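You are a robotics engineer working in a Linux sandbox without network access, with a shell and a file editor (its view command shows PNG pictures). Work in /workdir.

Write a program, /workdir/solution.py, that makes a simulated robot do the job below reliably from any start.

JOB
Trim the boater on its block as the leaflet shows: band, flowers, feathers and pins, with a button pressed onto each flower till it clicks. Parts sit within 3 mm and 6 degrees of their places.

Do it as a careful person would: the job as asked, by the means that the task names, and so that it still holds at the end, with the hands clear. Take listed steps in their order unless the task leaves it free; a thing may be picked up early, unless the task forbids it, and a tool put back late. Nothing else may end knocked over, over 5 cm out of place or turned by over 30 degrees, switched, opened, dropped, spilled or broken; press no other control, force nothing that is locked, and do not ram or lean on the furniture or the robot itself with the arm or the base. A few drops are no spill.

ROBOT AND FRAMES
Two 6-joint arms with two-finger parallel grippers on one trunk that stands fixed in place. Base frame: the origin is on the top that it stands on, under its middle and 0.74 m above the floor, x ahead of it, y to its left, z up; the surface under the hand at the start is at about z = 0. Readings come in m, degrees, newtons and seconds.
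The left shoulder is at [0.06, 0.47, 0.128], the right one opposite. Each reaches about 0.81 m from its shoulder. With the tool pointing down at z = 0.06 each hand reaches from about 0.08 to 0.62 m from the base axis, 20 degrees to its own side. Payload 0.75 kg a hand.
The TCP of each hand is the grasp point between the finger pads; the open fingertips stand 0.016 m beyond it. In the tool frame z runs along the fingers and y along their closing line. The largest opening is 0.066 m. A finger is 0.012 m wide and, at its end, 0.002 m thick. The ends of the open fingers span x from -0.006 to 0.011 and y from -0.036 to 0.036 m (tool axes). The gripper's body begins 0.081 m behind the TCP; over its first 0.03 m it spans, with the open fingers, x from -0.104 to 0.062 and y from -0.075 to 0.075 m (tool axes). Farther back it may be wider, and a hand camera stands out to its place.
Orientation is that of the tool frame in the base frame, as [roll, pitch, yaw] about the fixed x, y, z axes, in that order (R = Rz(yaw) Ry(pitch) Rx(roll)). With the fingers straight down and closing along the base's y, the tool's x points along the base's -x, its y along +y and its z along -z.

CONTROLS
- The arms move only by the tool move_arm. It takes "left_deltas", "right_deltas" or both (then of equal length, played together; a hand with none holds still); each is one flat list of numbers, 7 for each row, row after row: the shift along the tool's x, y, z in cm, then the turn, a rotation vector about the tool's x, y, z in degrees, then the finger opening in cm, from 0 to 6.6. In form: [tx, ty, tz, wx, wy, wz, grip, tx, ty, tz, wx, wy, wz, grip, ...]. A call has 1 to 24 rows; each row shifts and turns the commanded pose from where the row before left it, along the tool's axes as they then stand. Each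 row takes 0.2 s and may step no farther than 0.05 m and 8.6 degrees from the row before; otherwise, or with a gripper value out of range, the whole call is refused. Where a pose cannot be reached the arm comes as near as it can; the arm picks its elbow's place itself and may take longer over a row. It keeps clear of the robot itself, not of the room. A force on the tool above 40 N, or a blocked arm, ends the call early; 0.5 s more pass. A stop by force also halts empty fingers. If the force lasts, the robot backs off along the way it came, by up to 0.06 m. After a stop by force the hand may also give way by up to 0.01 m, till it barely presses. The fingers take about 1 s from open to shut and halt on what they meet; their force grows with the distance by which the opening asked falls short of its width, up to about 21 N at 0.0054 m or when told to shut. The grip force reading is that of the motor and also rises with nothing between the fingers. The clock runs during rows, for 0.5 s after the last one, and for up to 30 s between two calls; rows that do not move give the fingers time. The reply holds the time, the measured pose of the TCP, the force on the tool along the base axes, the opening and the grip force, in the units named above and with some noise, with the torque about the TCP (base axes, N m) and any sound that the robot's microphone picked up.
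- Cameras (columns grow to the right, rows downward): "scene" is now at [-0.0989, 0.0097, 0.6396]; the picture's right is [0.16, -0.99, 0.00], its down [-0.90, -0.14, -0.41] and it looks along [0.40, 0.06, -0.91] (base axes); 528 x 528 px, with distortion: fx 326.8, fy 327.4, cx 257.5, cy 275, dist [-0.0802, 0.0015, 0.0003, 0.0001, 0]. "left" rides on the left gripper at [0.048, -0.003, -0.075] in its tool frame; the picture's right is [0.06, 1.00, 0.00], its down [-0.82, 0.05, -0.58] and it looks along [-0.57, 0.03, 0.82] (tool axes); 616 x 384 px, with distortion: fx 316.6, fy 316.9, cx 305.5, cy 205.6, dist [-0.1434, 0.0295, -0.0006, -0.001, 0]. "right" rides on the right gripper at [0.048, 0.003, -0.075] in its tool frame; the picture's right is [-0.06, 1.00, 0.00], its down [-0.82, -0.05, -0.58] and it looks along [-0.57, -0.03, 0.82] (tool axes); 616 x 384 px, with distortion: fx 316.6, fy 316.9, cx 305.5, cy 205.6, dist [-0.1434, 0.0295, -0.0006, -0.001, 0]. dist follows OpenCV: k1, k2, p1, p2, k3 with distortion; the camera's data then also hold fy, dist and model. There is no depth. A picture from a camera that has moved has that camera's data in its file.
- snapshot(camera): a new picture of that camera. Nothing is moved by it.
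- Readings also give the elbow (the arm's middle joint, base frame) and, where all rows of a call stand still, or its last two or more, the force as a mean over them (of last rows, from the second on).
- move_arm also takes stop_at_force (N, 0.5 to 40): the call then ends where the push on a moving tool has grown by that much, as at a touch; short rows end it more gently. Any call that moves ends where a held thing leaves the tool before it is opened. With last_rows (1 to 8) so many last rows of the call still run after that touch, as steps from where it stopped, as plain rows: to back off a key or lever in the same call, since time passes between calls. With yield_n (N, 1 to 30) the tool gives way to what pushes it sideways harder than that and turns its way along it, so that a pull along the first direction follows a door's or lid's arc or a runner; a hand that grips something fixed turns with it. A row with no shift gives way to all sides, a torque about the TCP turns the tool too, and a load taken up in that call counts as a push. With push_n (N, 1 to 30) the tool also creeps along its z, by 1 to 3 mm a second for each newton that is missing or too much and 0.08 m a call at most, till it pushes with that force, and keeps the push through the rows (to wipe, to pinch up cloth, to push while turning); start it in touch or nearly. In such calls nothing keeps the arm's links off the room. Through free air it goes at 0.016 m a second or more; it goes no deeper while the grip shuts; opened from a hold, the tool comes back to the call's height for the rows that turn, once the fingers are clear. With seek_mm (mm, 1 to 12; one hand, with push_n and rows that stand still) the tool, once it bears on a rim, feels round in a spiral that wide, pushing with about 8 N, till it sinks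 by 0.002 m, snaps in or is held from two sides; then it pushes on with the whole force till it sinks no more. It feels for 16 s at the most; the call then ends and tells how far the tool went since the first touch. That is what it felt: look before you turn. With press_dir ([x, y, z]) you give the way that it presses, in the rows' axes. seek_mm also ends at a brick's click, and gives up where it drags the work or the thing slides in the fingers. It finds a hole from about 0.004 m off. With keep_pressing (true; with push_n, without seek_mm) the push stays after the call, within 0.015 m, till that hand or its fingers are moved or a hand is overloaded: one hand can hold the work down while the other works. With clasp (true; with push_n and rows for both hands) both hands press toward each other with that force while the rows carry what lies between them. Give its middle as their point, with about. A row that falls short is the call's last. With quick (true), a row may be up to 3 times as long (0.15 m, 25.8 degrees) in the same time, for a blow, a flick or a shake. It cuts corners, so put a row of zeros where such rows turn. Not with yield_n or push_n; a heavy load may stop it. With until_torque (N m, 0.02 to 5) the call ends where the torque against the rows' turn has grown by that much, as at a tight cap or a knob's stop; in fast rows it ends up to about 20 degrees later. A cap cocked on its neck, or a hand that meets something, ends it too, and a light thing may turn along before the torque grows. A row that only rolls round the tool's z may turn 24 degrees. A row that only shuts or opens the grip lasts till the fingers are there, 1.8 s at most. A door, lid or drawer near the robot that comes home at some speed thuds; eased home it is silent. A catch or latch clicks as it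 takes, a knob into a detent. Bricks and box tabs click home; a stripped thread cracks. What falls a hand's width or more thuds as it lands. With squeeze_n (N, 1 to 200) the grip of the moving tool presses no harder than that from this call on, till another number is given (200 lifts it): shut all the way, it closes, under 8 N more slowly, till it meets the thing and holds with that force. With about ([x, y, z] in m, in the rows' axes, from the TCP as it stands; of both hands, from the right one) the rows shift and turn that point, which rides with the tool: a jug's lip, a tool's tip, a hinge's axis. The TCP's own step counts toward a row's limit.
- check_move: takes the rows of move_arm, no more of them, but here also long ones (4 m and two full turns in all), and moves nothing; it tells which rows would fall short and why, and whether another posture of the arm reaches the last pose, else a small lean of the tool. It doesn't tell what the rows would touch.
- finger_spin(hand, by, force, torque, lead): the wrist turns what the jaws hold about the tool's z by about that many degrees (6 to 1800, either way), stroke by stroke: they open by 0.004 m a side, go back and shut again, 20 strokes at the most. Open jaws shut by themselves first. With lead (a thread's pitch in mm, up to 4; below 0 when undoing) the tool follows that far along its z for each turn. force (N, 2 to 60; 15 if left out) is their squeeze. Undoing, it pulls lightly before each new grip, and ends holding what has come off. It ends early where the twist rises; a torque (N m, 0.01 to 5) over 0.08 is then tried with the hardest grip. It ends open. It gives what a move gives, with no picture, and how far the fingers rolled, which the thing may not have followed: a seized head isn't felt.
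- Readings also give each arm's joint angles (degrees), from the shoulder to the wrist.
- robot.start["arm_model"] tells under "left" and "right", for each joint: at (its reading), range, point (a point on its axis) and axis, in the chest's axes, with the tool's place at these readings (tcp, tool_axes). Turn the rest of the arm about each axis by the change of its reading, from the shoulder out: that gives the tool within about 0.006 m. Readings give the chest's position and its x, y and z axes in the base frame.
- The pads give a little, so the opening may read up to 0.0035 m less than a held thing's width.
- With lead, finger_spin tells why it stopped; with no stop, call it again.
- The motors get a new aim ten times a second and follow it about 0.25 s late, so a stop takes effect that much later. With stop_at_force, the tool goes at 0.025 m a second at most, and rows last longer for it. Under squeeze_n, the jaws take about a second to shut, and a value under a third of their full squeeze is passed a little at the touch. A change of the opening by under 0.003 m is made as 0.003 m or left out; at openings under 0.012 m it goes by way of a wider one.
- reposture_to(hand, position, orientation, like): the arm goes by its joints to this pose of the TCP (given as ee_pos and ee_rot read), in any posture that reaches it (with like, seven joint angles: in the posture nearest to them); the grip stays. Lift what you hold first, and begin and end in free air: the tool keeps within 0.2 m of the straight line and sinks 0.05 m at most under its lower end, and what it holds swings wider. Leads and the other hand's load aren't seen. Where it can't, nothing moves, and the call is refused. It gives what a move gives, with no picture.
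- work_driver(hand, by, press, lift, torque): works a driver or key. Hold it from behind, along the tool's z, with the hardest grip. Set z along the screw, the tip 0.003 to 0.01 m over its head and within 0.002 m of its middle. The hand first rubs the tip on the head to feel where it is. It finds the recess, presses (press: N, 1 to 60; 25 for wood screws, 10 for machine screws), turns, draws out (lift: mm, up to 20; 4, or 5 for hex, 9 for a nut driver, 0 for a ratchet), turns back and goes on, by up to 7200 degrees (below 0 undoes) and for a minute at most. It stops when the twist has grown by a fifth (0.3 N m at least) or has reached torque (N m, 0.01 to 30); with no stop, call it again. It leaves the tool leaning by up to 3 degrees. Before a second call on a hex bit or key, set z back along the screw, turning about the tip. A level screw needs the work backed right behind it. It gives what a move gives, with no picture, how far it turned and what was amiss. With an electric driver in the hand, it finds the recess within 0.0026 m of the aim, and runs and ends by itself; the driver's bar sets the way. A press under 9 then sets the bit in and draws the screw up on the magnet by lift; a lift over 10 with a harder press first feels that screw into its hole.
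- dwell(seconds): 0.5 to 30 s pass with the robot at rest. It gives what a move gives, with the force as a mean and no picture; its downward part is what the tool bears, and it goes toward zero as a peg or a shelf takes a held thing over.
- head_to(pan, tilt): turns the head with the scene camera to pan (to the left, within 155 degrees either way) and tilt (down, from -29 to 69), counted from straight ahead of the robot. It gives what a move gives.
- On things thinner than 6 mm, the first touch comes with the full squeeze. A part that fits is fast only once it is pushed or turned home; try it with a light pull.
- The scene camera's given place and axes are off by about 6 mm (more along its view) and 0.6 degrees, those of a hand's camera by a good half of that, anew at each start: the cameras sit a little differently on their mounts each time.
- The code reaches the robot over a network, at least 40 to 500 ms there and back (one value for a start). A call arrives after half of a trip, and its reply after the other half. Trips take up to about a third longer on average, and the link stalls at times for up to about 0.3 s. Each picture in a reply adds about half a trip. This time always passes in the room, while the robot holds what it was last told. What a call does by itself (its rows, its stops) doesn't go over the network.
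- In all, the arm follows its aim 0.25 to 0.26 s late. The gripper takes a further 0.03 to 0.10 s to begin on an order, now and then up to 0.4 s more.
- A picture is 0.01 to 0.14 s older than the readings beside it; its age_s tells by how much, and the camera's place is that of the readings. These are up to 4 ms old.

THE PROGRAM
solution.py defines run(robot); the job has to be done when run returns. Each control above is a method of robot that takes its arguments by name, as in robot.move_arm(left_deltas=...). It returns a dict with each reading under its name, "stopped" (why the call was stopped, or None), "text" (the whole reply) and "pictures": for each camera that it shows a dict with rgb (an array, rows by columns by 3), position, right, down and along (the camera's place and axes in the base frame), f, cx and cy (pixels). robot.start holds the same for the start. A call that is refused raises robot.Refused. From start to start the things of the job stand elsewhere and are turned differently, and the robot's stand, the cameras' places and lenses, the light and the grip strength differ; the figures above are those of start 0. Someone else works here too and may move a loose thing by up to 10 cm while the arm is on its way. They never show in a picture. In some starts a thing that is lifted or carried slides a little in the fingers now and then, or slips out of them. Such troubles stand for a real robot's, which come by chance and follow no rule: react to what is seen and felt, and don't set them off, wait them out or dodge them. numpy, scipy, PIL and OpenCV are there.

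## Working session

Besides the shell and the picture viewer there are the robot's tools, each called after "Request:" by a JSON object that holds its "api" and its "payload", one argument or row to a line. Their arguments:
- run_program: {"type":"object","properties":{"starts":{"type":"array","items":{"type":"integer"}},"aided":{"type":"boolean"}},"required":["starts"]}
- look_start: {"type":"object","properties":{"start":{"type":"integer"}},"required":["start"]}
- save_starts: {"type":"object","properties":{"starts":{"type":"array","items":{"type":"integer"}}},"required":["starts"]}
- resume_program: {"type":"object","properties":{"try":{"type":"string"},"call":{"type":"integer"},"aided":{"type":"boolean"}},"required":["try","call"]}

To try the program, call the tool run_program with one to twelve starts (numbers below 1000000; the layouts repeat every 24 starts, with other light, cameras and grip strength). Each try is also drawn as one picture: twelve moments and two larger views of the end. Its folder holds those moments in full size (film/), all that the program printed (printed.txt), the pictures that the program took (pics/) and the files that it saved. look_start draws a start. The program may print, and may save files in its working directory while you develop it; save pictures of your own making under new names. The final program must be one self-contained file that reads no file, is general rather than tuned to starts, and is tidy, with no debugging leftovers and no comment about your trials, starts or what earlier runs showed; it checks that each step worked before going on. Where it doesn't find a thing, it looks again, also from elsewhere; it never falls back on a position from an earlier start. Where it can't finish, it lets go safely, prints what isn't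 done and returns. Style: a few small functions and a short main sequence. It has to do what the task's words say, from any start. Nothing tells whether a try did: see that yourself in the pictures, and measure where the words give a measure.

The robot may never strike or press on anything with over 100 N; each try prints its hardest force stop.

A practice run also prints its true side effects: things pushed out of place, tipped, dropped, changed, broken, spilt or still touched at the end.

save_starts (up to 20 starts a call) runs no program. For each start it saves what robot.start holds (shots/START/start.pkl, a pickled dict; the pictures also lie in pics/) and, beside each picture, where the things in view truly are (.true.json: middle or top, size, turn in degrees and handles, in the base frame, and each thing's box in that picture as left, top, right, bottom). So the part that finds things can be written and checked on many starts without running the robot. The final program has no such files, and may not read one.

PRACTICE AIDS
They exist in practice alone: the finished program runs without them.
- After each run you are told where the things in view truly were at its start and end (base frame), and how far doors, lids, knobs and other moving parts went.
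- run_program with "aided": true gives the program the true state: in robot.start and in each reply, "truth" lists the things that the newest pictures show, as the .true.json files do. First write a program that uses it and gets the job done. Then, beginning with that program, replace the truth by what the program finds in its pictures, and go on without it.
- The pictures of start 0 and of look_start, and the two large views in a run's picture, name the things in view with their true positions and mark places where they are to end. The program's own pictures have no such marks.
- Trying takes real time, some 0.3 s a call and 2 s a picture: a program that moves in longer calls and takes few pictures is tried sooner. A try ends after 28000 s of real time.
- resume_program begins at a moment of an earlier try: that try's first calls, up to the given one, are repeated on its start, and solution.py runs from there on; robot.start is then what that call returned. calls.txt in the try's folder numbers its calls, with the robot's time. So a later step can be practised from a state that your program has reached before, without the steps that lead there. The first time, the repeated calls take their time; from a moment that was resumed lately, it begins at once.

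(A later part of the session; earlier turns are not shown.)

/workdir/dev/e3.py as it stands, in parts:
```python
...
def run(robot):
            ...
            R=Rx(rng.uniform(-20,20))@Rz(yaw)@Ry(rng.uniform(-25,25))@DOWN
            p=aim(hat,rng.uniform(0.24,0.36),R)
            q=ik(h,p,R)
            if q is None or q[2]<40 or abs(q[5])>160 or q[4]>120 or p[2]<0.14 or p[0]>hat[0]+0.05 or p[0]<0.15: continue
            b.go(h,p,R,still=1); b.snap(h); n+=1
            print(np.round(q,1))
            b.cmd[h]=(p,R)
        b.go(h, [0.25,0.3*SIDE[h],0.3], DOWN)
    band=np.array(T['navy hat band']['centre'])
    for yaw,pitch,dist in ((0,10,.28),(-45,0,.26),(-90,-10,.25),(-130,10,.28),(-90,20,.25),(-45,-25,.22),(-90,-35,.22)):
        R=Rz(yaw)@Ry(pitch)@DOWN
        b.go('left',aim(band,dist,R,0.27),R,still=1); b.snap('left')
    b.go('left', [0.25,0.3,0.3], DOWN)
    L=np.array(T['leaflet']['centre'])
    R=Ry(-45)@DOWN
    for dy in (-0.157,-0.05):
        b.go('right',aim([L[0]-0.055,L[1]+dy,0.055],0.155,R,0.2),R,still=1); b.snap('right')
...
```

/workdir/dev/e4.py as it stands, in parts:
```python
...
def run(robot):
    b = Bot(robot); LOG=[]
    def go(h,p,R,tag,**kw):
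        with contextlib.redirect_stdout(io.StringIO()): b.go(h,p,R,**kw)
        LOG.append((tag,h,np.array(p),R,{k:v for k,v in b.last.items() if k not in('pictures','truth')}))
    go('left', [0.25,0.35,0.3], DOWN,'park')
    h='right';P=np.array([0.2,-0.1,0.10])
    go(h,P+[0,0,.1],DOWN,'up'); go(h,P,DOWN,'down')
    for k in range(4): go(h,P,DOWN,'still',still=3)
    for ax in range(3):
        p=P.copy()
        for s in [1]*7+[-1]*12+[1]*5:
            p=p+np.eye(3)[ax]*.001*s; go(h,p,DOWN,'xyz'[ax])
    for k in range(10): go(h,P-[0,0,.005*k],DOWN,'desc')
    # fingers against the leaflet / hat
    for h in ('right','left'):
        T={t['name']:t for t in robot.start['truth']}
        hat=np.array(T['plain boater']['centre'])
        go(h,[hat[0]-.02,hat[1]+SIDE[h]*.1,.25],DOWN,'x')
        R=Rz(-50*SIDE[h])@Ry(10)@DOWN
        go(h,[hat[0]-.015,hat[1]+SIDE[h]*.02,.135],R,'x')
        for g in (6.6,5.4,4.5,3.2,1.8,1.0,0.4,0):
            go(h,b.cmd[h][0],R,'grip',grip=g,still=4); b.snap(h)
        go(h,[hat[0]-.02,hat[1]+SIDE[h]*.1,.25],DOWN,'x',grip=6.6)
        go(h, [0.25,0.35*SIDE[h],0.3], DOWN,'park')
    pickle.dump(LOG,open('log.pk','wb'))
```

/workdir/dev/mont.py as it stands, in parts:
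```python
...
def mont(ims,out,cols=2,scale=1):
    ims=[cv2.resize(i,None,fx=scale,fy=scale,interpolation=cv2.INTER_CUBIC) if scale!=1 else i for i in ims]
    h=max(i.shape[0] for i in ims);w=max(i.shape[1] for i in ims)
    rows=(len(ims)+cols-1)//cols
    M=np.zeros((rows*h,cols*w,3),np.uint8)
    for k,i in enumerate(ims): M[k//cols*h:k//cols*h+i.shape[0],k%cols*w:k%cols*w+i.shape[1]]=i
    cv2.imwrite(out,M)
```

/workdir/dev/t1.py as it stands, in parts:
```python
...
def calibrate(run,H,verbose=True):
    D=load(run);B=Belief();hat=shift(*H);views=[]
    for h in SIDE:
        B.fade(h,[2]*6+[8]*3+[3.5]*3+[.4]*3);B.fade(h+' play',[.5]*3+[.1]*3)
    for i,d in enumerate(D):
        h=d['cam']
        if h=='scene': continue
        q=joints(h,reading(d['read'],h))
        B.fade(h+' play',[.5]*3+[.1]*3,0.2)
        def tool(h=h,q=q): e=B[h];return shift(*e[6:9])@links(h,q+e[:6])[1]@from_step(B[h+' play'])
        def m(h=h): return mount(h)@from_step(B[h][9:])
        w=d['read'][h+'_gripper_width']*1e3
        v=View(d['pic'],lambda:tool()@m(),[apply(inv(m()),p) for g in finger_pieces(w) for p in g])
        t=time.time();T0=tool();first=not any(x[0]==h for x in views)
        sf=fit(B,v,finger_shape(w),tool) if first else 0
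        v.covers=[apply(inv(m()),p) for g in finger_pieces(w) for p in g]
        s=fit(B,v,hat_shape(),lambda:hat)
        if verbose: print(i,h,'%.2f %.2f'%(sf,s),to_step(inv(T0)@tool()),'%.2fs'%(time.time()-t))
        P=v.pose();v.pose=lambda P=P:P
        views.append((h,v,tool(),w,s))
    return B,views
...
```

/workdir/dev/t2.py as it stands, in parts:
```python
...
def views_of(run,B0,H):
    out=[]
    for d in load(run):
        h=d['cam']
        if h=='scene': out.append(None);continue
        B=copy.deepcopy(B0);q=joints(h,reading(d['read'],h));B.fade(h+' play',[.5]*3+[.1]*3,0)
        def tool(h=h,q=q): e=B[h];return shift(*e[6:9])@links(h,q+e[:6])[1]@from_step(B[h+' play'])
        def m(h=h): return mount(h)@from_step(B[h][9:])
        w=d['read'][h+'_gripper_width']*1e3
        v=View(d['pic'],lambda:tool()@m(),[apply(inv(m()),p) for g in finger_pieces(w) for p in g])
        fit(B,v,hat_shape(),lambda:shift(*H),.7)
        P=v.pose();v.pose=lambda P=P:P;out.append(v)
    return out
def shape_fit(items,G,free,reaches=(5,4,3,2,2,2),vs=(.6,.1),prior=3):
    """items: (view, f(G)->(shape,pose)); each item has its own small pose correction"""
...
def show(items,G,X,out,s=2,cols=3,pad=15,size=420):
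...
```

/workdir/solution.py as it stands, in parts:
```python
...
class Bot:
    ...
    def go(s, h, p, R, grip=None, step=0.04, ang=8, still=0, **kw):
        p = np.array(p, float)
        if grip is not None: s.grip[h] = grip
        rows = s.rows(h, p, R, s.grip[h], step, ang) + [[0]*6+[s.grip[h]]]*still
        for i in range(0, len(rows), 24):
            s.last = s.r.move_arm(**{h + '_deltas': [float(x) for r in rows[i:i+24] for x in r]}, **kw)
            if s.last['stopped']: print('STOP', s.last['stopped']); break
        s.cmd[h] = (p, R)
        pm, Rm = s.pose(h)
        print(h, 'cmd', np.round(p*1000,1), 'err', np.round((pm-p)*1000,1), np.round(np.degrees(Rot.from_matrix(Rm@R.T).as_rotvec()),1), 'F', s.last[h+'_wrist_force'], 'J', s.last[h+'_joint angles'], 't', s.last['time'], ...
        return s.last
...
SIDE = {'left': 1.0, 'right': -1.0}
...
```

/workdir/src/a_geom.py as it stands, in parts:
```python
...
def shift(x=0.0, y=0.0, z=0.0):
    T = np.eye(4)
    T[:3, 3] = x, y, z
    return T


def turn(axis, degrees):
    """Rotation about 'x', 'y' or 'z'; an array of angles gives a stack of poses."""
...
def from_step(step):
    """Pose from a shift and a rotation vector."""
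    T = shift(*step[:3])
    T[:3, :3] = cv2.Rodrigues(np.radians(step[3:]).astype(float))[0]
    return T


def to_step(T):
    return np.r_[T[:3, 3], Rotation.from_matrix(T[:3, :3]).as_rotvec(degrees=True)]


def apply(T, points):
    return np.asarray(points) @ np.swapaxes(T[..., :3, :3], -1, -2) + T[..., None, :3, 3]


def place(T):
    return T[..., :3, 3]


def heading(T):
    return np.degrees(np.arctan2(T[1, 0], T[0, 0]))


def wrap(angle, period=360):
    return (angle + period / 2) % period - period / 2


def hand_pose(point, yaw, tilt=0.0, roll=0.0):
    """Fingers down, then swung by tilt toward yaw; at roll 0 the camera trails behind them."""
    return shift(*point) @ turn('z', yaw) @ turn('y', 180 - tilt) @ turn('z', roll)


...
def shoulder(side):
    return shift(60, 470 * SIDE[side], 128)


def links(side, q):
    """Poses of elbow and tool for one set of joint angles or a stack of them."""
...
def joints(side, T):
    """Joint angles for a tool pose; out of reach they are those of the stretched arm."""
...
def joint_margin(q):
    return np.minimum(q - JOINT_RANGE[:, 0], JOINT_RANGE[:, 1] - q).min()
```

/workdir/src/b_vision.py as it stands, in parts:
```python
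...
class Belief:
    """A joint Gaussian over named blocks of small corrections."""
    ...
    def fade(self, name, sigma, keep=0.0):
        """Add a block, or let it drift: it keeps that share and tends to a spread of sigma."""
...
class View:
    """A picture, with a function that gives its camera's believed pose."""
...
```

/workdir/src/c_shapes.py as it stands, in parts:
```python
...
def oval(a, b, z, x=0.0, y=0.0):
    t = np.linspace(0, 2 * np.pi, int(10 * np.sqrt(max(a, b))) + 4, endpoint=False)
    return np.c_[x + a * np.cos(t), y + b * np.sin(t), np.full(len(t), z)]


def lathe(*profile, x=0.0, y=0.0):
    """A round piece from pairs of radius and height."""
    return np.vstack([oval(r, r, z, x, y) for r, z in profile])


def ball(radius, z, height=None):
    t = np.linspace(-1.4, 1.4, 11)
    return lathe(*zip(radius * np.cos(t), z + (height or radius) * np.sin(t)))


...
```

View /workdir/pics/a.png

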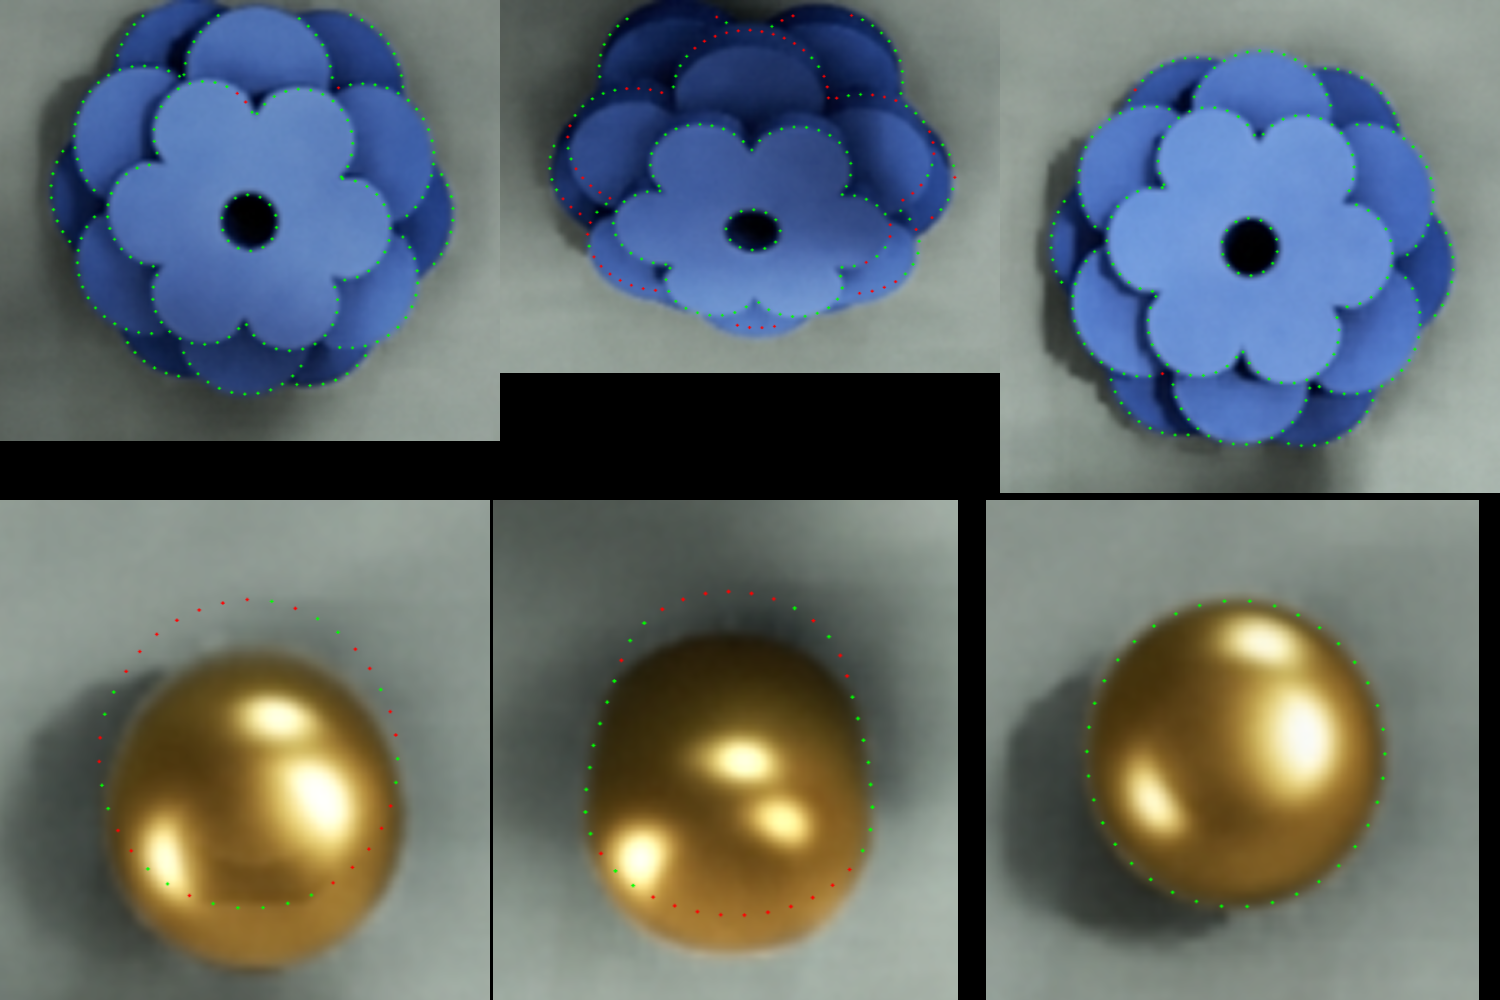

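```bash
cd /workdir; cat > dev/t3.py <<'EOF'
exec(open('/workdir/dev/t2.py').read().split("if __name__=='__main__':\n    B,V")[0])
B,V=calibrate('runs/006_start0',(292,20,0),False)
V6=[None]+[v[1] for v in V];V5=views_of('runs/005_start0',B,(292,20,0))
def box(x,y,z): return np.array([[a,b,c] for a in x for b in y for c in z],float)
G=dict(x=197,y=-249,dz=2.5,yaw=85,hr=3.1,z3=11,c3=10.2,r3=5.6,z2=7.5,c2=13.6,r2=8,z1=4,c1=15,r1=8.4)
def flower(G):
    L=[Layer(DARK,[oval(G['hr'],G['hr'],G['z3'])])]
    for k,ph in ((3,0),(2,30),(1,0)):
        c,r,z=G[f'c{k}'],G[f'r{k}'],G[f'z{k}'];a=np.radians(np.arange(0,360,60)+ph)
        L.append(Layer(ANY,[lathe((r,z),(r,z*(k>1)),x=c*np.cos(t),y=c*np.sin(t)) for t in a]+[oval(c*.85,c*.85,z)]))
    return L,shift(G['x'],G['y'],G['dz'])@turn('z',G['yaw'])
it=[(v,flower) for v in V5[7:10]]
X=shape_fit(it,G,[k for k in G if k!='z3'],reaches=(5,4,3,3,2,2,2,2),vs=(.6,.1));show(it,G,X,'pics/a.png',cols=3,size=400)
G=dict(x=379,y=-229,dz=4,r0=8.5,r1=9,z1=8,r2=8,z2=11.5,r3=4,z3=13.5)
def button(G): return [Layer(NOT_BLUE,[lathe((G['r0'],0),(9,2),(G['r1'],G['z1']),(G['r2'],G['z2']),(G['r3'],G['z3']),(.5,14))])],shift(G['x'],G['y'],G['dz'])
it=[(v,button) for v in V5[4:7]]
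X=shape_fit(it,G,['x','y','dz','r0','r1','r2','r3'],reaches=(7,6,5,4,3,3,2,2,2,2),vs=(.6,.1));show(it,G,X,'pics/b.png',cols=3,size=400)
G=dict(x=362,y=292,x2=368,y2=242,dz=0,pr=7.5,ph=7.8,pz=62,sr=3.2,cr=4.6,cz=31)
def pin(k):
  def f(G): return [Layer(ANY,[ball(G['pr'],G['pz'],G['ph'])]),Layer(ANY,[lathe((G['sr'],28),(G['sr'],56)),lathe((G['cr'],28),(G['cr'],G['cz']))])],shift(G['x'+k],G['y'+k],G['dz'])
  return f
it=[(V5[i],pin(k)) for i in (17,12,18) for k in ('','2')]
X=shape_fit(it,G,list(G),reaches=(9,7,6,5,4,3,3,2,2,2,2),vs=(1,.1));show(it,G,X,'pics/c.png',cols=6,size=400)
mont([cv2.imread('pics/a.png'),cv2.imread('pics/b.png'),cv2.imread('pics/c.png')[:,:1600]],'pics/a.png',1)
EOF
python3 dev/t3.py
```

```text
x=197.47(0.31) y=-248.87(0.37) dz=2.28(0.52) yaw=85.08(0.11) hr=3.11(0.05) c3=10.20(0.07) r3=5.64(0.04) z2=8.09(0.08) c2=13.75(0.09) r2=8.04(0.05) z1=3.94(0.22) c1=14.84(0.23) r1=8.79(0.20) | med 0.15
x=381.68(0.40) y=-228.69(0.37) dz=-0.08(0.56) r0=8.32(0.13) r1=8.97(0.03) r2=8.03(0.11) r3=4.00(3.00) | med 0.22
x=361.88(0.24) y=291.89(0.60) x2=367.80(0.87) y2=242.45(0.66) dz=3.50(0.67) pr=7.40(0.05) ph=8.44(0.08) pz=61.15(0.18) sr=2.92(0.03) cr=4.90(0.06) cz=30.63(0.16) | med 0.11
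```

View /workdir/pics/a.png

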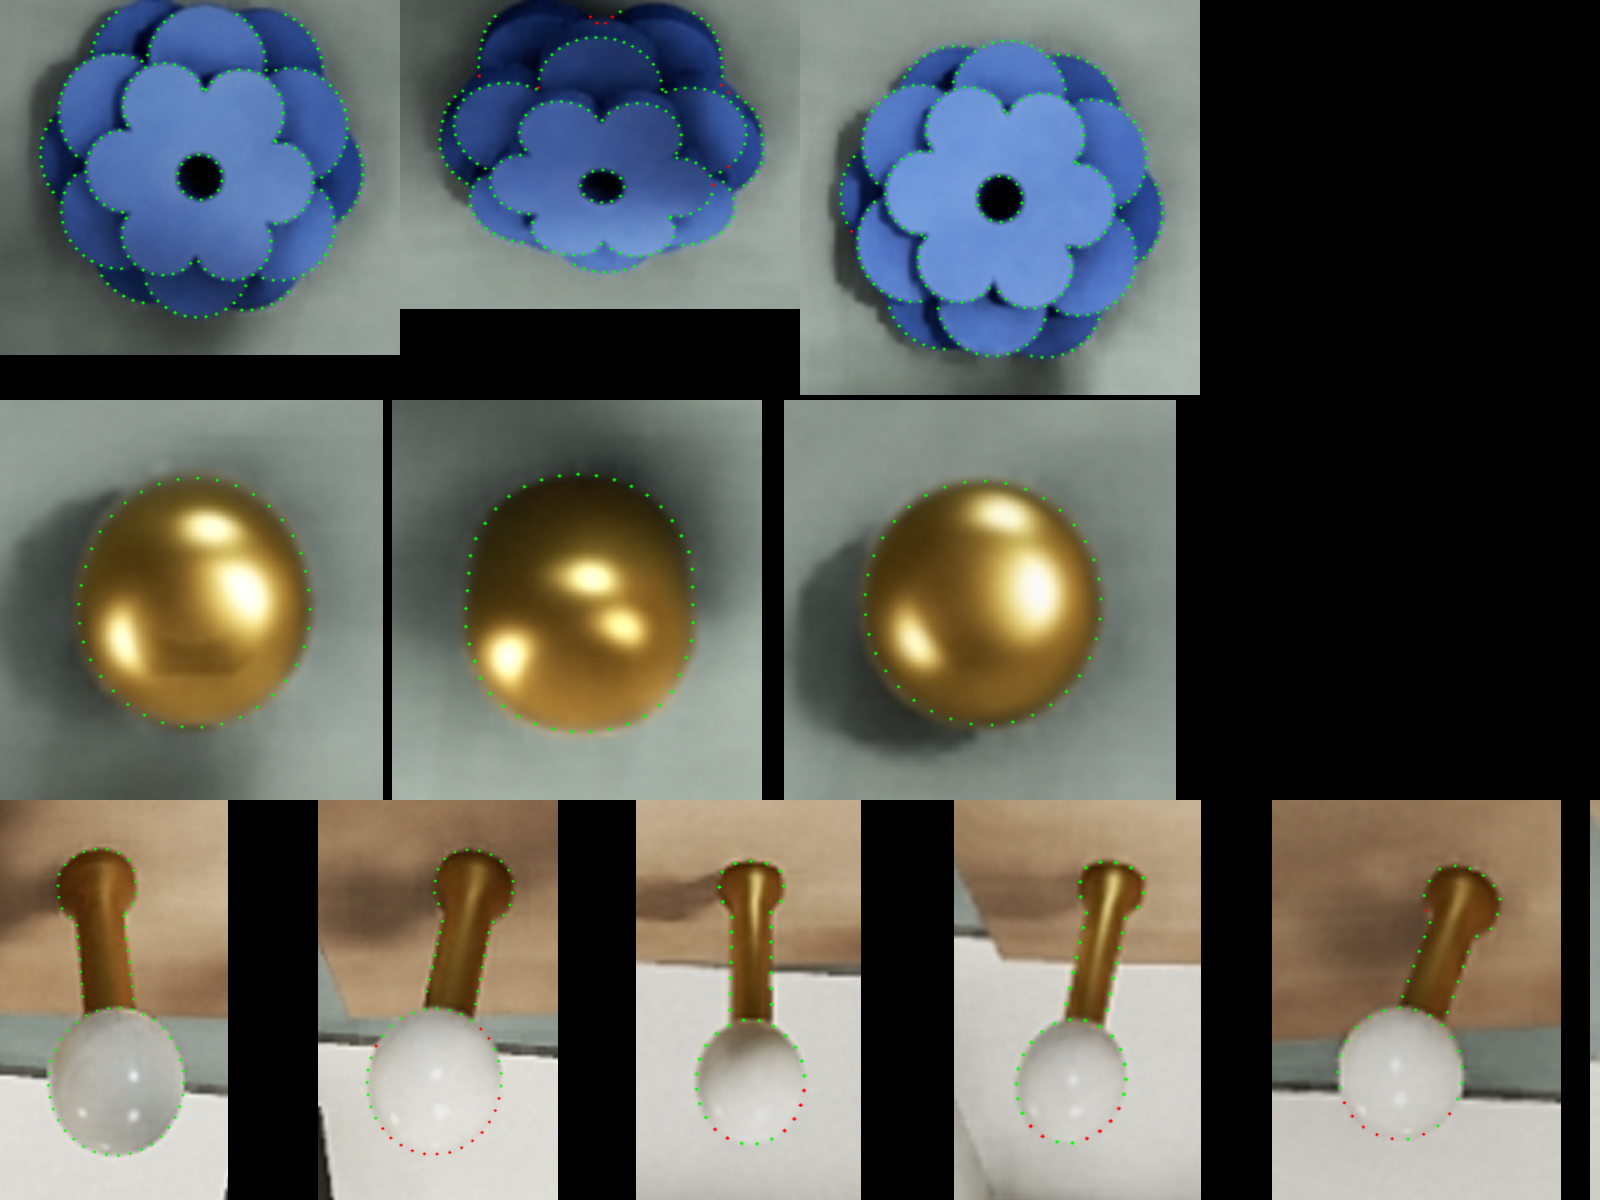

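```bash
cd /workdir; cat > src/c_shapes.py <<'EOF'
# ---------------------------------------------------------------- shapes

def oval(a, b, z, x=0.0, y=0.0):
    t = np.linspace(0, 2 * np.pi, int(10 * np.sqrt(max(a, b))) + 4, endpoint=False)
    return np.c_[x + a * np.cos(t), y + b * np.sin(t), np.full(len(t), z)]


def lathe(*profile, x=0.0, y=0.0):
    """A round piece from pairs of radius and height."""
    return np.vstack([oval(r, r, z, x, y) for r, z in profile])


def block(x, y, z, pitch=1e3):
    """A grid of points that fills the box with these ranges."""
    axes = [np.linspace(a, b, int(abs(b - a) / pitch) + 2) for a, b in (x, y, z)]
    return np.stack(np.meshgrid(*axes), -1).reshape(-1, 3)


def petals(at, radius, turned, *heights):
    angles = np.radians(np.arange(0, 360, 60) + turned)
    return [oval(0.85 * at, 0.85 * at, heights[0])] + [
        lathe(*((radius, z) for z in heights), x=at * np.cos(a), y=at * np.sin(a)) for a in angles]


# An obstacle: a box or an upright oval cylinder, by its ranges in the frame of its owner.
Solid = namedtuple('Solid', 'x y z round', defaults=[False])


def post(radius, bottom, top):
    return Solid((-radius, radius), (-radius, radius), (bottom, top), True)


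def distance(solid, points):
    ranges = np.array(solid[:3], float)
    half = (ranges[:, 1] - ranges[:, 0]) / 2
    away = abs(points - ranges.mean(1))
    beyond = away - half
    if solid.round:
        flat = away[..., :2] + 1e-6
        beyond[..., 0] = norm(flat, axis=-1) * (1 - 1 / norm(flat / half[:2], axis=-1))
        beyond[..., 1] = -1e3
    return norm(np.maximum(beyond, 0), axis=-1) + np.minimum(beyond.max(-1), 0)


BRIGHT, DARK, NOT_BLUE = (1 / 3,) * 3, (-1 / 3,) * 3, (0, 0, -1)

# The hat's frame lies on the table, x away from the robot. Each flower's colour names its peg.
BRIM_TOP, PEG_TOP = 27.2, 46.5
PEGS = {'red': (-60.6, 88.3), 'yellow': (-95.7, 34.2), 'pink': (-95.7, -34.2), 'blue': (-60.6, -88.3)}
CROWN = np.vstack([oval(70, 80, BRIM_TOP), oval(68, 78, 82), oval(65, 75, 88)])
HAT_SOLIDS = [Solid((-127, 127), (-137, 137), (0, BRIM_TOP), True), Solid((-69, 69), (-79, 79), (0, 88), True)]

# The band's x points at its bow. Pins and feathers have their origin where they rest on a rim.
BAND_TOP, TUBE_X, TUBE_Y = 26.0, 95.1, 19.0
TUBES = [(x, y) for x in (TUBE_X, -TUBE_X) for y in (TUBE_Y, -TUBE_Y)]
BAND_SOLIDS = [Solid((-85, 85), (-75, 75), (0, BAND_TOP), True), Solid((82, 108), (-33, 33), (0, BAND_TOP)),
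               Solid((-101, -82), (-25, 25), (0, BAND_TOP))]
BAND = [Layer(DARK, [oval(3.75, 3.75, BAND_TOP, *t) for t in TUBES]),
        Layer(ANY, [oval(5.6, 5.6, BAND_TOP, *t) for t in TUBES]),
        Layer(HIDES, [block(*s[:3]) for s in BAND_SOLIDS[1:]]),
        Layer(BRIGHT, [oval(81.9, 71.8, 25.3), oval(81.9, 71.8, 0)], hole=True),
        Layer(DARK, [np.vstack([oval(84.8, 74.6, 25.3), oval(84.8, 74.6, 0)])])]
FLOWER_TOP = 11.0
FLOWER = [Layer(DARK, [oval(3.1, 3.1, FLOWER_TOP)]), Layer(ANY, petals(10.2, 5.6, 0, FLOWER_TOP)),
          Layer(ANY, petals(13.7, 8, 30, 8.1)), Layer(ANY, petals(14.8, 8.6, 0, 4, 0))]
BUTTON = [Layer(NOT_BLUE, [lathe((8.3, 0), (9, 2), (9, 8), (8, 11.5), (4, 13.5), (0.5, 14))])]
PEARL = lathe(*((7.4 * np.cos(t), 33.2 + 8.4 * np.sin(t)) for t in np.linspace(-1.4, 1.4, 11)))
SHAFT = lathe((1, -21), (2, -18), (2, 0))
PIN = [Layer(ANY, [PEARL]), Layer(NOT_BLUE, [lathe((2.9, 0), (2.9, 28)), lathe((4.9, 0), (4.9, 2.6))]),
       Layer(ANY, [SHAFT])]
VANE = np.array([[s * w, 8 * ((z - 20) / 84) ** 2, z] for s in (1, -1) for w, z in
                 ((1, 22), (8, 35), (12, 48), (13.5, 62), (12, 78), (7.5, 93), (0.5, 104))])
FEATHER = [Layer(ANY, [VANE]), Layer(DARK, [lathe((5, 0), (5, 16), (2, 20))]), Layer(ANY, [SHAFT])]


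def peg_piece(colour):
    x, y = PEGS[colour]
    return lathe((2.4, BRIM_TOP), (2.4, PEG_TOP - 2.4), (1.7, PEG_TOP - 0.7), (0.3, PEG_TOP), x=x, y=y)


def hat_shape(bare=PEGS):
    return [Layer(HIDES, [CROWN]), Layer(NOT_BLUE, [peg_piece(c) for c in bare]),
            Layer((1, 0, 0), [oval(125.1, 135, BRIM_TOP)])]


def mirrored(points, width):
    """Both fingers' copies of one finger's points, in the tool's frame."""
    return [(points + [0, width / 2, 0]) * [1, sign, 1] for sign in (1, -1)]


FINGER_TIP = np.array([[13.9, 16.7, -16], [8.14, 0.13, 16.4], [-1.85, -0.12, 15.3], [-13.4, 3.1, -16]])
FINGER_ROOT = np.array([FINGER_TIP[0], FINGER_TIP[3], [14, 0, -16], [18, 24, -30], [25, 26, -60],
                        [25, 0, -60], [-24, 3, -45]])
FINGER = np.vstack([block((np.interp(z, (-80, -16, 16), (-25, -13.5, -3)), np.interp(z, (-80, -16, 16), (25, 14, 9))),
                          (0, np.interp(z, (-80, -30, -16, 16), (26, 24, 17, 2.5))), (z, z), 14)
                    for z in (16, 8, 0, -8, -16, -28, -42, -58, -74)])
GRIPPER = np.vstack([np.unique(FINGER[:0], axis=0), block((-32, 32), (-75, 75), (-111, -81), 26),
                     block((-104, -32), (-38, 38), (-140, -96), 26), block((35, 64), (-22, 22), (-110, -66), 23),
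                     block((-35, 35), (-35, 35), (-230, -140), 46)])
FINGER = np.unique(FINGER, axis=0)
PADS = shift(3, 0, 10)


def finger_pieces(width):
    return mirrored(FINGER_TIP, width), mirrored(FINGER_ROOT, width)


def finger_shape(width):
    tips, roots = finger_pieces(width)
    return [Layer(HIDES, []), Layer(HIDES, roots), Layer(DARK, tips)]


EOF
cat > src/d_arm.py <<'EOF'
# ---------------------------------------------------------------- things and arms

class Trouble(Exception):
    """A step did not work out; it may be tried again."""


class Thing:
    """Something with a believed pose: on the table, or riding on a carrier (an arm or a thing)."""

    def __init__(self, cell, name, shape, solids):
        self.belief, self.name, self.shape, self.solids = cell.belief, name, shape, solids
        self.cloud = np.vstack([block(*s[:3], 30) if not s.round else
                                np.vstack([oval(s.x[1], s.y[1], z)[::3] for z in np.linspace(*s.z, 3)])
                                for s in solids])
        self.carrier = self.pivot = self.offset = None
        self.done = False
        cell.things[name] = self

    def put(self, T, sigma, carrier=None, pivot=None):
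        """Believe it at T, give or take sigma about a pivot in the carrier's frame."""
        local = inv(carrier.pose()) @ T if carrier else T
        self.carrier, self.pivot = carrier, local if pivot is None else pivot
        self.offset = inv(self.pivot) @ local
        self.belief.fade(self.name, sigma)

    def local(self):
        return self.pivot @ from_step(self.belief[self.name]) @ self.offset

    def pose(self):
        return self.carrier.pose() @ self.local() if self.carrier else self.local()


FRICTION = np.array([0.17, 0.6, 0.45, 0.3, 0.25, 0.2])    # how far each joint trails its command
PLAY = (0.5,) * 3 + (0.1,) * 3                            # what the model of its errors leaves over


class Arm:
    """Moves the true tool pose: it undoes the believed errors of the readings and joint friction."""

    def __init__(self, cell, side):
        self.cell, self.belief, self.side = cell, cell.belief, side
        self.belief.fade(side, (2,) * 6 + (6,) * 3 + (3.5,) * 3 + (0.4,) * 3)
        self.belief.fade(side + ' play', PLAY)
        self.q = None
        self.read()
        self.command, self.opening = links(side, self.q)[1], 66.0
        self.drag, self.sag = np.zeros(6), np.zeros(6)

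    def read(self):
        reply = self.cell.reply
        T = shift(*np.multiply(reply[self.side + '_ee_pos'], 1000))
        T[:3, :3] = Rotation.from_euler('xyz', reply[self.side + '_ee_rot'], degrees=True).as_matrix()
        q = joints(self.side, T)
        if self.q is not None:
            self.belief.fade(self.side + ' play', PLAY, np.exp(-norm(q - self.q) / 40))
        self.q, self.width = q, 1000 * reply[self.side + '_gripper_width']

    def pose(self, q=None):
        error = self.belief[self.side]
        tool = links(self.side, (self.q if q is None else q) + error[:6])[1]
        return shift(*error[6:9]) @ tool @ from_step(self.belief[self.side + ' play'])

    def aim(self, T):
        """The joint readings at which the tool truly has the pose T."""
        error = self.belief[self.side]
        return joints(self.side, shift(*-error[6:9]) @ T @ from_step(-self.belief[self.side + ' play'])) - error[:6]

    def reaches(self, T):
        return joint_margin(self.aim(T))

    def mount(self):
        s = SIDE[self.side]
        return (shift(48, -3 * s, -74.7) @ turn('z', 90 - 3.45 * s) @ turn('x', -35.1)
                @ from_step(self.belief[self.side][9:]))

    def load(self):
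        return next((t for t in self.cell.things.values() if t.carrier is self), None)

    def look(self):
        picture = self.cell.robot.snapshot(camera=self.side)['pictures'][self.side]
        tips, roots = finger_pieces(self.width)
        return View(picture, lambda: self.pose() @ self.mount(), [apply(inv(self.mount()), p) for p in tips + roots])

    def send(self, poses, **options):
        """Command these poses, in rows that the robot accepts; True if no call was stopped."""
        rows = []
        for T in poses:
            whole = to_step(inv(self.command) @ T)
            for left in range(int(max(norm(whole[:3]) / 48, norm(whole[3:]) / 8.3)) + 1, 0, -1):
                step = to_step(inv(self.command) @ T) / left
                self.command = self.command @ from_step(step)
                rows.append([*step[:3] / 10, *step[3:], self.opening / 10])
        for first in range(0, len(rows), 24):
            deltas = [float(v) for row in rows[first:first + 24] for v in row]
            self.cell.note(self.cell.robot.move_arm(**{self.side + '_deltas': deltas}, **options))
            if self.cell.reply['stopped']:
                self.command, self.drag, self.sag = links(self.side, self.q)[1], np.zeros(6), np.zeros(6)
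                return False
        return True

    def follow(self, path, free=True, **options):
        """Take the joints along a path. In free air, learn from where they come to rest."""
        poses, before = [], self.q
        for q in path:
            self.drag = np.clip(self.drag + (q - before) / 0.08, -1, 1)
            poses.append(links(self.side, q + self.sag + self.drag * FRICTION)[1])
            before = q
        went = self.send(poses + poses[-1:], **options)
        if went and free:
            self.sag = np.clip(self.sag + before - self.q, -3, 3)
        return went

    def line(self, T, pace=25, **options):
        """Move straight to T, by `pace` millimetres a row."""
        start = self.pose()
        step = to_step(inv(start) @ T)
        count = int(max(norm(step[:3]) / pace, norm(step[3:]) / 6)) + 1
        return self.follow([self.aim(start @ from_step(step * (k + 1) / count)) for k in range(count)], **options)

    def miss(self, T):
        return to_step(inv(T) @ self.pose())

    def settle(self, T, within=0.5):
        for _ in range(8):
            miss = self.miss(T)
            if norm(miss[:2]) < within and abs(miss[2]) < 2 * within and norm(miss[3:]) < within:
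                return
            self.line(T)

    def grip(self, opening, **options):
        self.opening = float(np.clip(opening, 0, 66))
        self.send([self.command] * 3, **options)

    def clearance(self, path, skip=(), width=None, load=None):
        """The least gap between the arm with its load and the room, for each set of joint angles."""
        path = np.atleast_2d(path)
        fingers = mirrored(FINGER, max(self.width, self.opening) if width is None else width)
        held = self.load()
        load = apply(held.local(), held.cloud) if held and load is None else load
        points = apply(self.pose(path), np.vstack([GRIPPER, *fingers] + ([] if load is None else [load])))
        forearm = apply(links(self.side, path)[0], [[x, 0, 0] for x in range(0, 301, 60)])
        skip = (*skip, held)
        return np.minimum(self.cell.room(points, self, skip).min(1), self.cell.room(forearm, self, skip).min(1) - 45)

    def travel(self, T, gap=20):
        """Go to T through free air, by the joints."""
        start, goal = self.q, self.aim(T)
        if joint_margin(goal) < -2:
            raise Trouble(f'the {self.side} arm cannot reach there')
        ends = self.clearance([start, goal])
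        for vias in self.detours(start, goal):
            corners = [start, *vias, goal]
            path = np.vstack([self.leg(a, b) for a, b in zip(corners, corners[1:])])
            along = np.cumsum(norm(np.diff(place(self.pose(np.vstack([start, path]))), axis=0), axis=1))
            needed = np.minimum(gap, np.minimum(ends[0] + along / 8, ends[1] + (along[-1] - along) / 8) - 1)
            if all(joint_margin(q) > -2 for q in vias) and (self.clearance(path) > needed).all():
                break
        else:
            raise Trouble(f'the {self.side} arm finds no free way')
        for a, b in zip(corners, corners[1:]):
            if not self.follow(self.leg(a, b, 38, 7.5)):
                raise Trouble(f'the {self.side} arm was stopped: {self.cell.reply["stopped"]}')
        if norm(self.miss(T)[:3]) > 25:
            raise Trouble(f'the {self.side} arm did not get there')

    def leg(self, a, b, pace=15, swing=5):
        """Joint angles from a to b, so close that the tool steps no farther than pace and swing."""
        poses = links(self.side, np.linspace(a, b, 9))[1]
        steps = np.array([to_step(T) for T in inv(poses[:-1]) @ poses[1:]])
        count = int(8 * max(norm(steps[:, :3], axis=1).max() / pace, norm(steps[:, 3:], axis=1).max() / swing)) + 1
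        return np.linspace(a, b, count + 1)[1:]

    def detours(self, start, goal):
        """Ever wider ways between two postures: straight, over the top, then at random."""
        yield []
        rng = np.random.default_rng(0)
        for height in (110, 150, 190, 230):
            yield [self.raised(q, height) for q in (start, goal)]
        for spread in np.linspace(0.2, 1, 150):
            height = rng.uniform(120, 260)
            middle = start + rng.uniform(0.2, 0.8) * (goal - start) + spread * rng.normal(0, (20, 15, 15, 10, 10, 30))
            yield [self.raised(q, height) for q in (start, middle, goal)]

    def raised(self, q, height):
        """A posture with the tool at least that high, drawn in as far as the reach demands."""
        T = self.pose(q)
        T[2, 3] = max(T[2, 3], height)
        inward = (place(shoulder(self.side)) - place(T)) * [1, 1, 0]
        options = [self.aim(shift(*share * inward) @ T) for share in np.arange(0, 0.4, 0.04)]
        best = next((o for o in options if o[2] > 25), options[-1])
        best[3:] += 360 * np.round((q - best)[3:] / 360)
        return np.clip(best, *JOINT_RANGE.T)


ROBOT_SOLIDS = [post(48, 0, 30), Solid((-130, 28), (-30, 30), (0, 700))] + [
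    Solid((-150, 135), sorted((395 * s, 545 * s)), (0, 25)) for s in (1, -1)] + [
    Solid((10, 110), sorted((420 * s, 520 * s)), (0, 190), True) for s in (1, -1)]


class Cell:
    """The robot, its two arms and what is known of the things on the table."""

    def __init__(self, robot):
        self.robot, self.reply, self.belief, self.things = robot, robot.start, Belief(), {}
        self.belief.fade('scene', (5, 5, 8, 0.6, 0.6, 0.6))
        self.arms = {side: Arm(self, side) for side in SIDE}

    def note(self, reply):
        self.reply = reply
        for arm in self.arms.values():
            arm.read()

    def room(self, points, mover, skip=()):
        """Distance from points to the nearest obstacle, the table and the other arm included."""
        gaps = [points[..., 2] + 6] + [distance(s, points) for s in ROBOT_SOLIDS]
        for thing in self.things.values():
            if thing.pivot is not None and thing not in skip:
                local = apply(inv(thing.pose()), points)
                gaps += [distance(s, local) for s in thing.solids]
        for arm in self.arms.values():
            if arm is not mover and arm not in skip:
                local = apply(inv(arm.pose()), points)
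                gaps += [distance(s, local) for s in (Solid((-104, 64), (-75, 75), (-240, -66)),
                                                      Solid((-20, 20), (-55, 55), (-66, 16)))]
                gaps.append(distance(Solid((-40, 340), (-40, 40), (-40, 40)), apply(inv(links(arm.side, arm.q)[0]), points)))
        return np.min(gaps, 0)


EOF
cat > dev/hook.py <<'EOF'

# ======== development hooks
import pickle, os, time as _time, traceback
np.set_printoptions(precision=1, suppress=True, linewidth=200)
class Spy:
    def __init__(s, robot): s.r=robot; s.start=robot.start; s.Refused=robot.Refused; s.log=[]; s.n=0; s.truth=robot.start.get('truth'); s.last=robot.start
    def __getattr__(s, name):
        f=getattr(s.r,name)
        def call(**kw):
            out=f(**kw); s.n+=1
            if out.get('truth'): s.truth=out['truth']
            if 'time' in out: s.last=out
            s.log.append((s.n,name,kw,{k:v for k,v in out.items() if k not in ('pictures',)}))
            extra=[l for l in out['text'].split('\n') if not l.startswith(('time','left','right','chest','head','taken','truth'))]
            if out.get('stopped') or (extra and name!='check_move' and name!='snapshot'): print('  [%d] %s'%(s.n,name),out.get('stopped'),' | '.join(extra)[:300])
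            return out
        return call
def true(spy,name,near=None):
    c=[t for t in spy.truth or [] if name in t['name']]
    if near is not None: c.sort(key=lambda t:norm(np.array(t['centre'])*1e3-near))
    return (np.array(c[0]['centre'])*1e3,c[0]['yaw'],c[0]['tilt']) if c else None
SHOTS=[]
_look=Arm.look
def look(self):
    v=_look(self); c=self.cell
    SHOTS.append(dict(n=c.robot.n,side=self.side,view=v,q={s:a.q for s,a in c.arms.items()},width=self.width,truth=c.robot.truth)); v.shot=SHOTS[-1]; v.shot['fits']=[]
    return v
Arm.look=look
_fit=fit
def fit(belief,view,shape,pose,least=0.5):
    T0=inv(view.pose())@pose(); s=_fit(belief,view,shape,pose,least)
    if hasattr(view,'shot'):
        view.shot['fits'].append(dict(shape=[tuple(l) for l in shape],before=T0,after=inv(view.pose())@pose(),share=s,least=least,world=pose())); view.shot['cam']=view.pose(); view.shot['covers']=view.covers
    return s
def dump(spy):
    for s in SHOTS:
        v=s.pop('view'); s.update(focus=v.focus,middle=v.middle,dist=v.dist)
    pickle.dump(dict(log=spy.log,shots=SHOTS),open('dump.pk','wb'))
_run=run
def run(robot):
    spy=Spy(robot)
    try: _run(spy)
    except Exception: traceback.print_exc(file=__import__('sys').stdout)
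    print('calls',spy.n,'pictures',len(SHOTS),'time',spy.last['time']); dump(spy)
EOF
cat > dev/x1.py <<'EOF'
FLAT=lambda xy,yaw:(xy,xy,0.01,0.01,0.01,yaw)
HELD=(1.5,0.7,1.5,1,3,2)
def setup(robot):
    c=Cell(robot);T={t['name']:t for t in robot.start['truth']}
    P=lambda n:np.array(T[n]['centre'])*1e3*[1,1,0]
    hat=Thing(c,'hat',hat_shape(),HAT_SOLIDS);hat.put(shift(*P('plain boater')),FLAT(.01,.01))
    b=Thing(c,'band',BAND,BAND_SOLIDS);b.put(shift(*P('navy hat band'))@turn('z',T['navy hat band']['yaw'])@shift(-3.5),FLAT(3,2))
    for col in PEGS:
        n=col+' felt flower';Thing(c,col,FLOWER,[post(23,0,11)]).put(shift(*P(n))@turn('z',T[n]['yaw']),FLAT(3,2))
    k=0
    for t in robot.start['truth']:
        p=np.array(t['centre'])*1e3*[1,1,0]
        if 'button' in t['name']: Thing(c,f'button{k}',BUTTON,[post(9,0,14)]).put(shift(*p),FLAT(3,.01));k+=1
    H=shift(*P('feather holder'))@turn('z',T['feather holder']['yaw'])
    Thing(c,'holder',[],[Solid((-100,100),(-25,25),(0,28))]).put(H,FLAT(3,2))
    for n,x in (('green',-75),('purple',-25)): Thing(c,n,FEATHER,[post(5,0,20),Solid((-14,14),(-2,9),(20,104))]).put(H@shift(x,0,28),(3,3,.3,1,1,3))
    for n,x in (('pin1',25),('pin2',75)): Thing(c,n,PIN,[post(7.5,0,42)]).put(H@shift(x,0,28),(3,3,.3,1,1,.01))
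    L=shift(*P('leaflet'))@turn('z',T['leaflet']['yaw']+90)
    Thing(c,'leaflet',[],[Solid((0,100),(-210,210),(0,300))]).put(L@shift(-96)@turn('y',25),FLAT(.01,.01))
    Thing(c,'rear',[],[Solid((175,400),(140,450),(0,270))]).put(hat.pose(),FLAT(.01,.01))
    return c
def park(arm): arm.travel(hand_pose((250,490*SIDE[arm.side],240),0))
def vantage(point,dist,yaw,tilt,ray=18):
    R=hand_pose((0,0,0),yaw,tilt);d=np.array([48,0,-75])+dist*np.array([-np.sin(np.radians(ray)),0,np.cos(np.radians(ray))])
    return shift(*point)@R@shift(*-d)
def see(arm,thing=None,least=.5,hat=True):
    c=arm.cell;v=arm.look();h=c.things['hat']
    sh=fit(c.belief,v,h.shape,h.pose,.6) if hat else 0
    if thing:
        p0=thing.pose();s=fit(c.belief,v,thing.shape,thing.pose,least)
        t=true(c.robot,{'band':'band','button':'button','pin':'pin'}.get(thing.name.rstrip('0123456789'),thing.name),place(thing.pose()))
        print(' see',c.robot.n,arm.side,thing.name,'hat %.2f it %.2f'%(sh,s),'moved',to_step(inv(p0)@thing.pose()),'at',to_step(thing.pose()),'true',t)
    return v
def calib(arm):
    c=arm.cell;p=place(c.things['hat'].pose())+[0,0,35];s=SIDE[arm.side]
    for k,(yaw,tilt,d) in enumerate(((-50*s,15,300),(10*s,10,270),(-100*s,30,250))):
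        arm.travel(vantage(p,d,yaw,tilt,20));v=arm.look();T0=arm.pose()
        sf=fit(c.belief,v,finger_shape(arm.width),arm.pose,.6)
        v.covers=[apply(inv(arm.mount()),q) for g in finger_pieces(arm.width) for q in g]
        sh=fit(c.belief,v,c.things['hat'].shape,c.things['hat'].pose,.6)
        print('calib',arm.side,'%.2f %.2f'%(sf,sh),to_step(inv(T0)@arm.pose()))
def pick(arm,thing,G,opening,lift=60,**kw):
    arm.grip(opening)
    arm.travel(shift(0,0,55)@thing.pose()@G);see(arm,thing)
    arm.settle(shift(0,0,25)@thing.pose()@G,1);see(arm,thing)
    T=thing.pose()@G;arm.settle(shift(0,0,12)@T);n=arm.cell.robot.n;arm.line(T,6);print(' down',arm.miss(T));arm.settle(T);print(' settled',arm.miss(T),arm.cell.robot.n-n)
    see(arm,thing,hat=False)
    arm.grip(0,**kw);print(' width',arm.width,arm.cell.reply[arm.side+'_grip_force'],arm.miss(T))
    thing.put(thing.pose(),HELD,arm,PADS)
    arm.line(shift(0,0,lift)@T,12);see(arm,thing);print(' width',arm.width)
def lower(arm,thing,goal,above,press=3,**kw):
    tool=lambda dz:shift(0,0,dz)@goal@inv(thing.local())
    arm.travel(tool(above+25));see(arm,thing)
    arm.settle(tool(above+6),1);see(arm,thing)
    n=arm.cell.robot.n;arm.settle(tool(above),.4);print(' hover',arm.miss(tool(above)),arm.cell.robot.n-n);see(arm,thing)
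    arm.line(tool(-press),4,free=False,**kw);print(' lowered',to_step(inv(goal)@thing.pose()),arm.cell.reply[arm.side+'_wrist_force']);see(arm,thing,hat=False)
def release(arm,thing,extra=8,up=60):
    T=arm.pose();thing.put(thing.pose(),(1.5,1.5,1.5,1,1,1));arm.line(T,free=False);arm.grip(arm.width+extra);arm.line(shift(0,0,up)@T,12);see(arm,thing)
def run(robot):
    c=setup(robot);L,R=c.arms['left'],c.arms['right'];th=c.things;hat=th['hat'].pose()
    park(L);calib(R);park(R);calib(L)
    band=th['band'];G=shift(-TUBE_X,0,8)@hand_pose((0,0,0),0)@shift(-3,0,-16)
    if L.reaches(band.pose()@G)<5: G=shift(-TUBE_X,0,8)@hand_pose((0,0,0),180)@shift(-3,0,-16)
    pick(L,band,G,64,100)
    goal=hat@shift(0,0,BRIM_TOP)@turn('z',-90)
    L.travel(shift(0,0,80)@goal@inv(band.local()))
    R.travel(vantage(place(hat)+[0,0,100],270,50,35));see(R,band);see(R,band)
    lower(L,band,goal,66);see(R,band);release(L,band,12,90);see(R,band);park(L)
    for col in ('pink','blue'):
        f=th[col];peg=hat@shift(*PEGS[col],BRIM_TOP);yaw=np.degrees(np.arctan2(-PEGS[col][1],-PEGS[col][0]))
        rel=yaw-90+60*np.round(wrap(30-heading(f.pose())-(yaw-90))/60)
        G=hand_pose((0,0,1.5),rel)@shift(-3,0,-16)
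        pick(R,f,G,62)
        goal=peg@turn('z',yaw-rel);lower(R,f,goal,22);release(R,f)
        b=th['button0' if col=='pink' else 'button1'];G=hand_pose((0,0,2),30)@shift(-3,0,-16)
        pick(R,b,G,36)
        goal=peg@shift(0,0,11)@turn('z',yaw-30);lower(R,b,goal,11)
        if col=='pink':
            for k in range(5):
                R.line(shift(0,0,-8-5*k)@goal@inv(b.local()),3,free=False);print(' press',to_step(inv(goal)@b.pose()),c.reply['right_wrist_force']);see(R,b,hat=False)
        release(R,b,8,25)
        if col=='blue':
            R.grip(0);T=peg@shift(0,0,25)@hand_pose((0,0,0),yaw)@shift(-3,0,-16);R.settle(shift(0,0,12)@T);see(R,b)
            for k in range(7):
                R.line(shift(0,0,-5*k)@T,3,free=False);print(' press',R.miss(T),c.reply['right_wrist_force']);see(R,b,hat=False)
            R.line(shift(0,0,60)@T);see(R,b)
    park(R)
EOF
cat > dev/mk.sh <<'EOF'
#!/bin/bash
# mk.sh extra.py : development build
cd /workdir; cat src/[a-d]_*.py "$@" dev/hook.py > solution.py
EOF
chmod +x dev/mk.sh; dev/mk.sh dev/x1.py; python3 -c "import solution"
```

```text
(no output)
```

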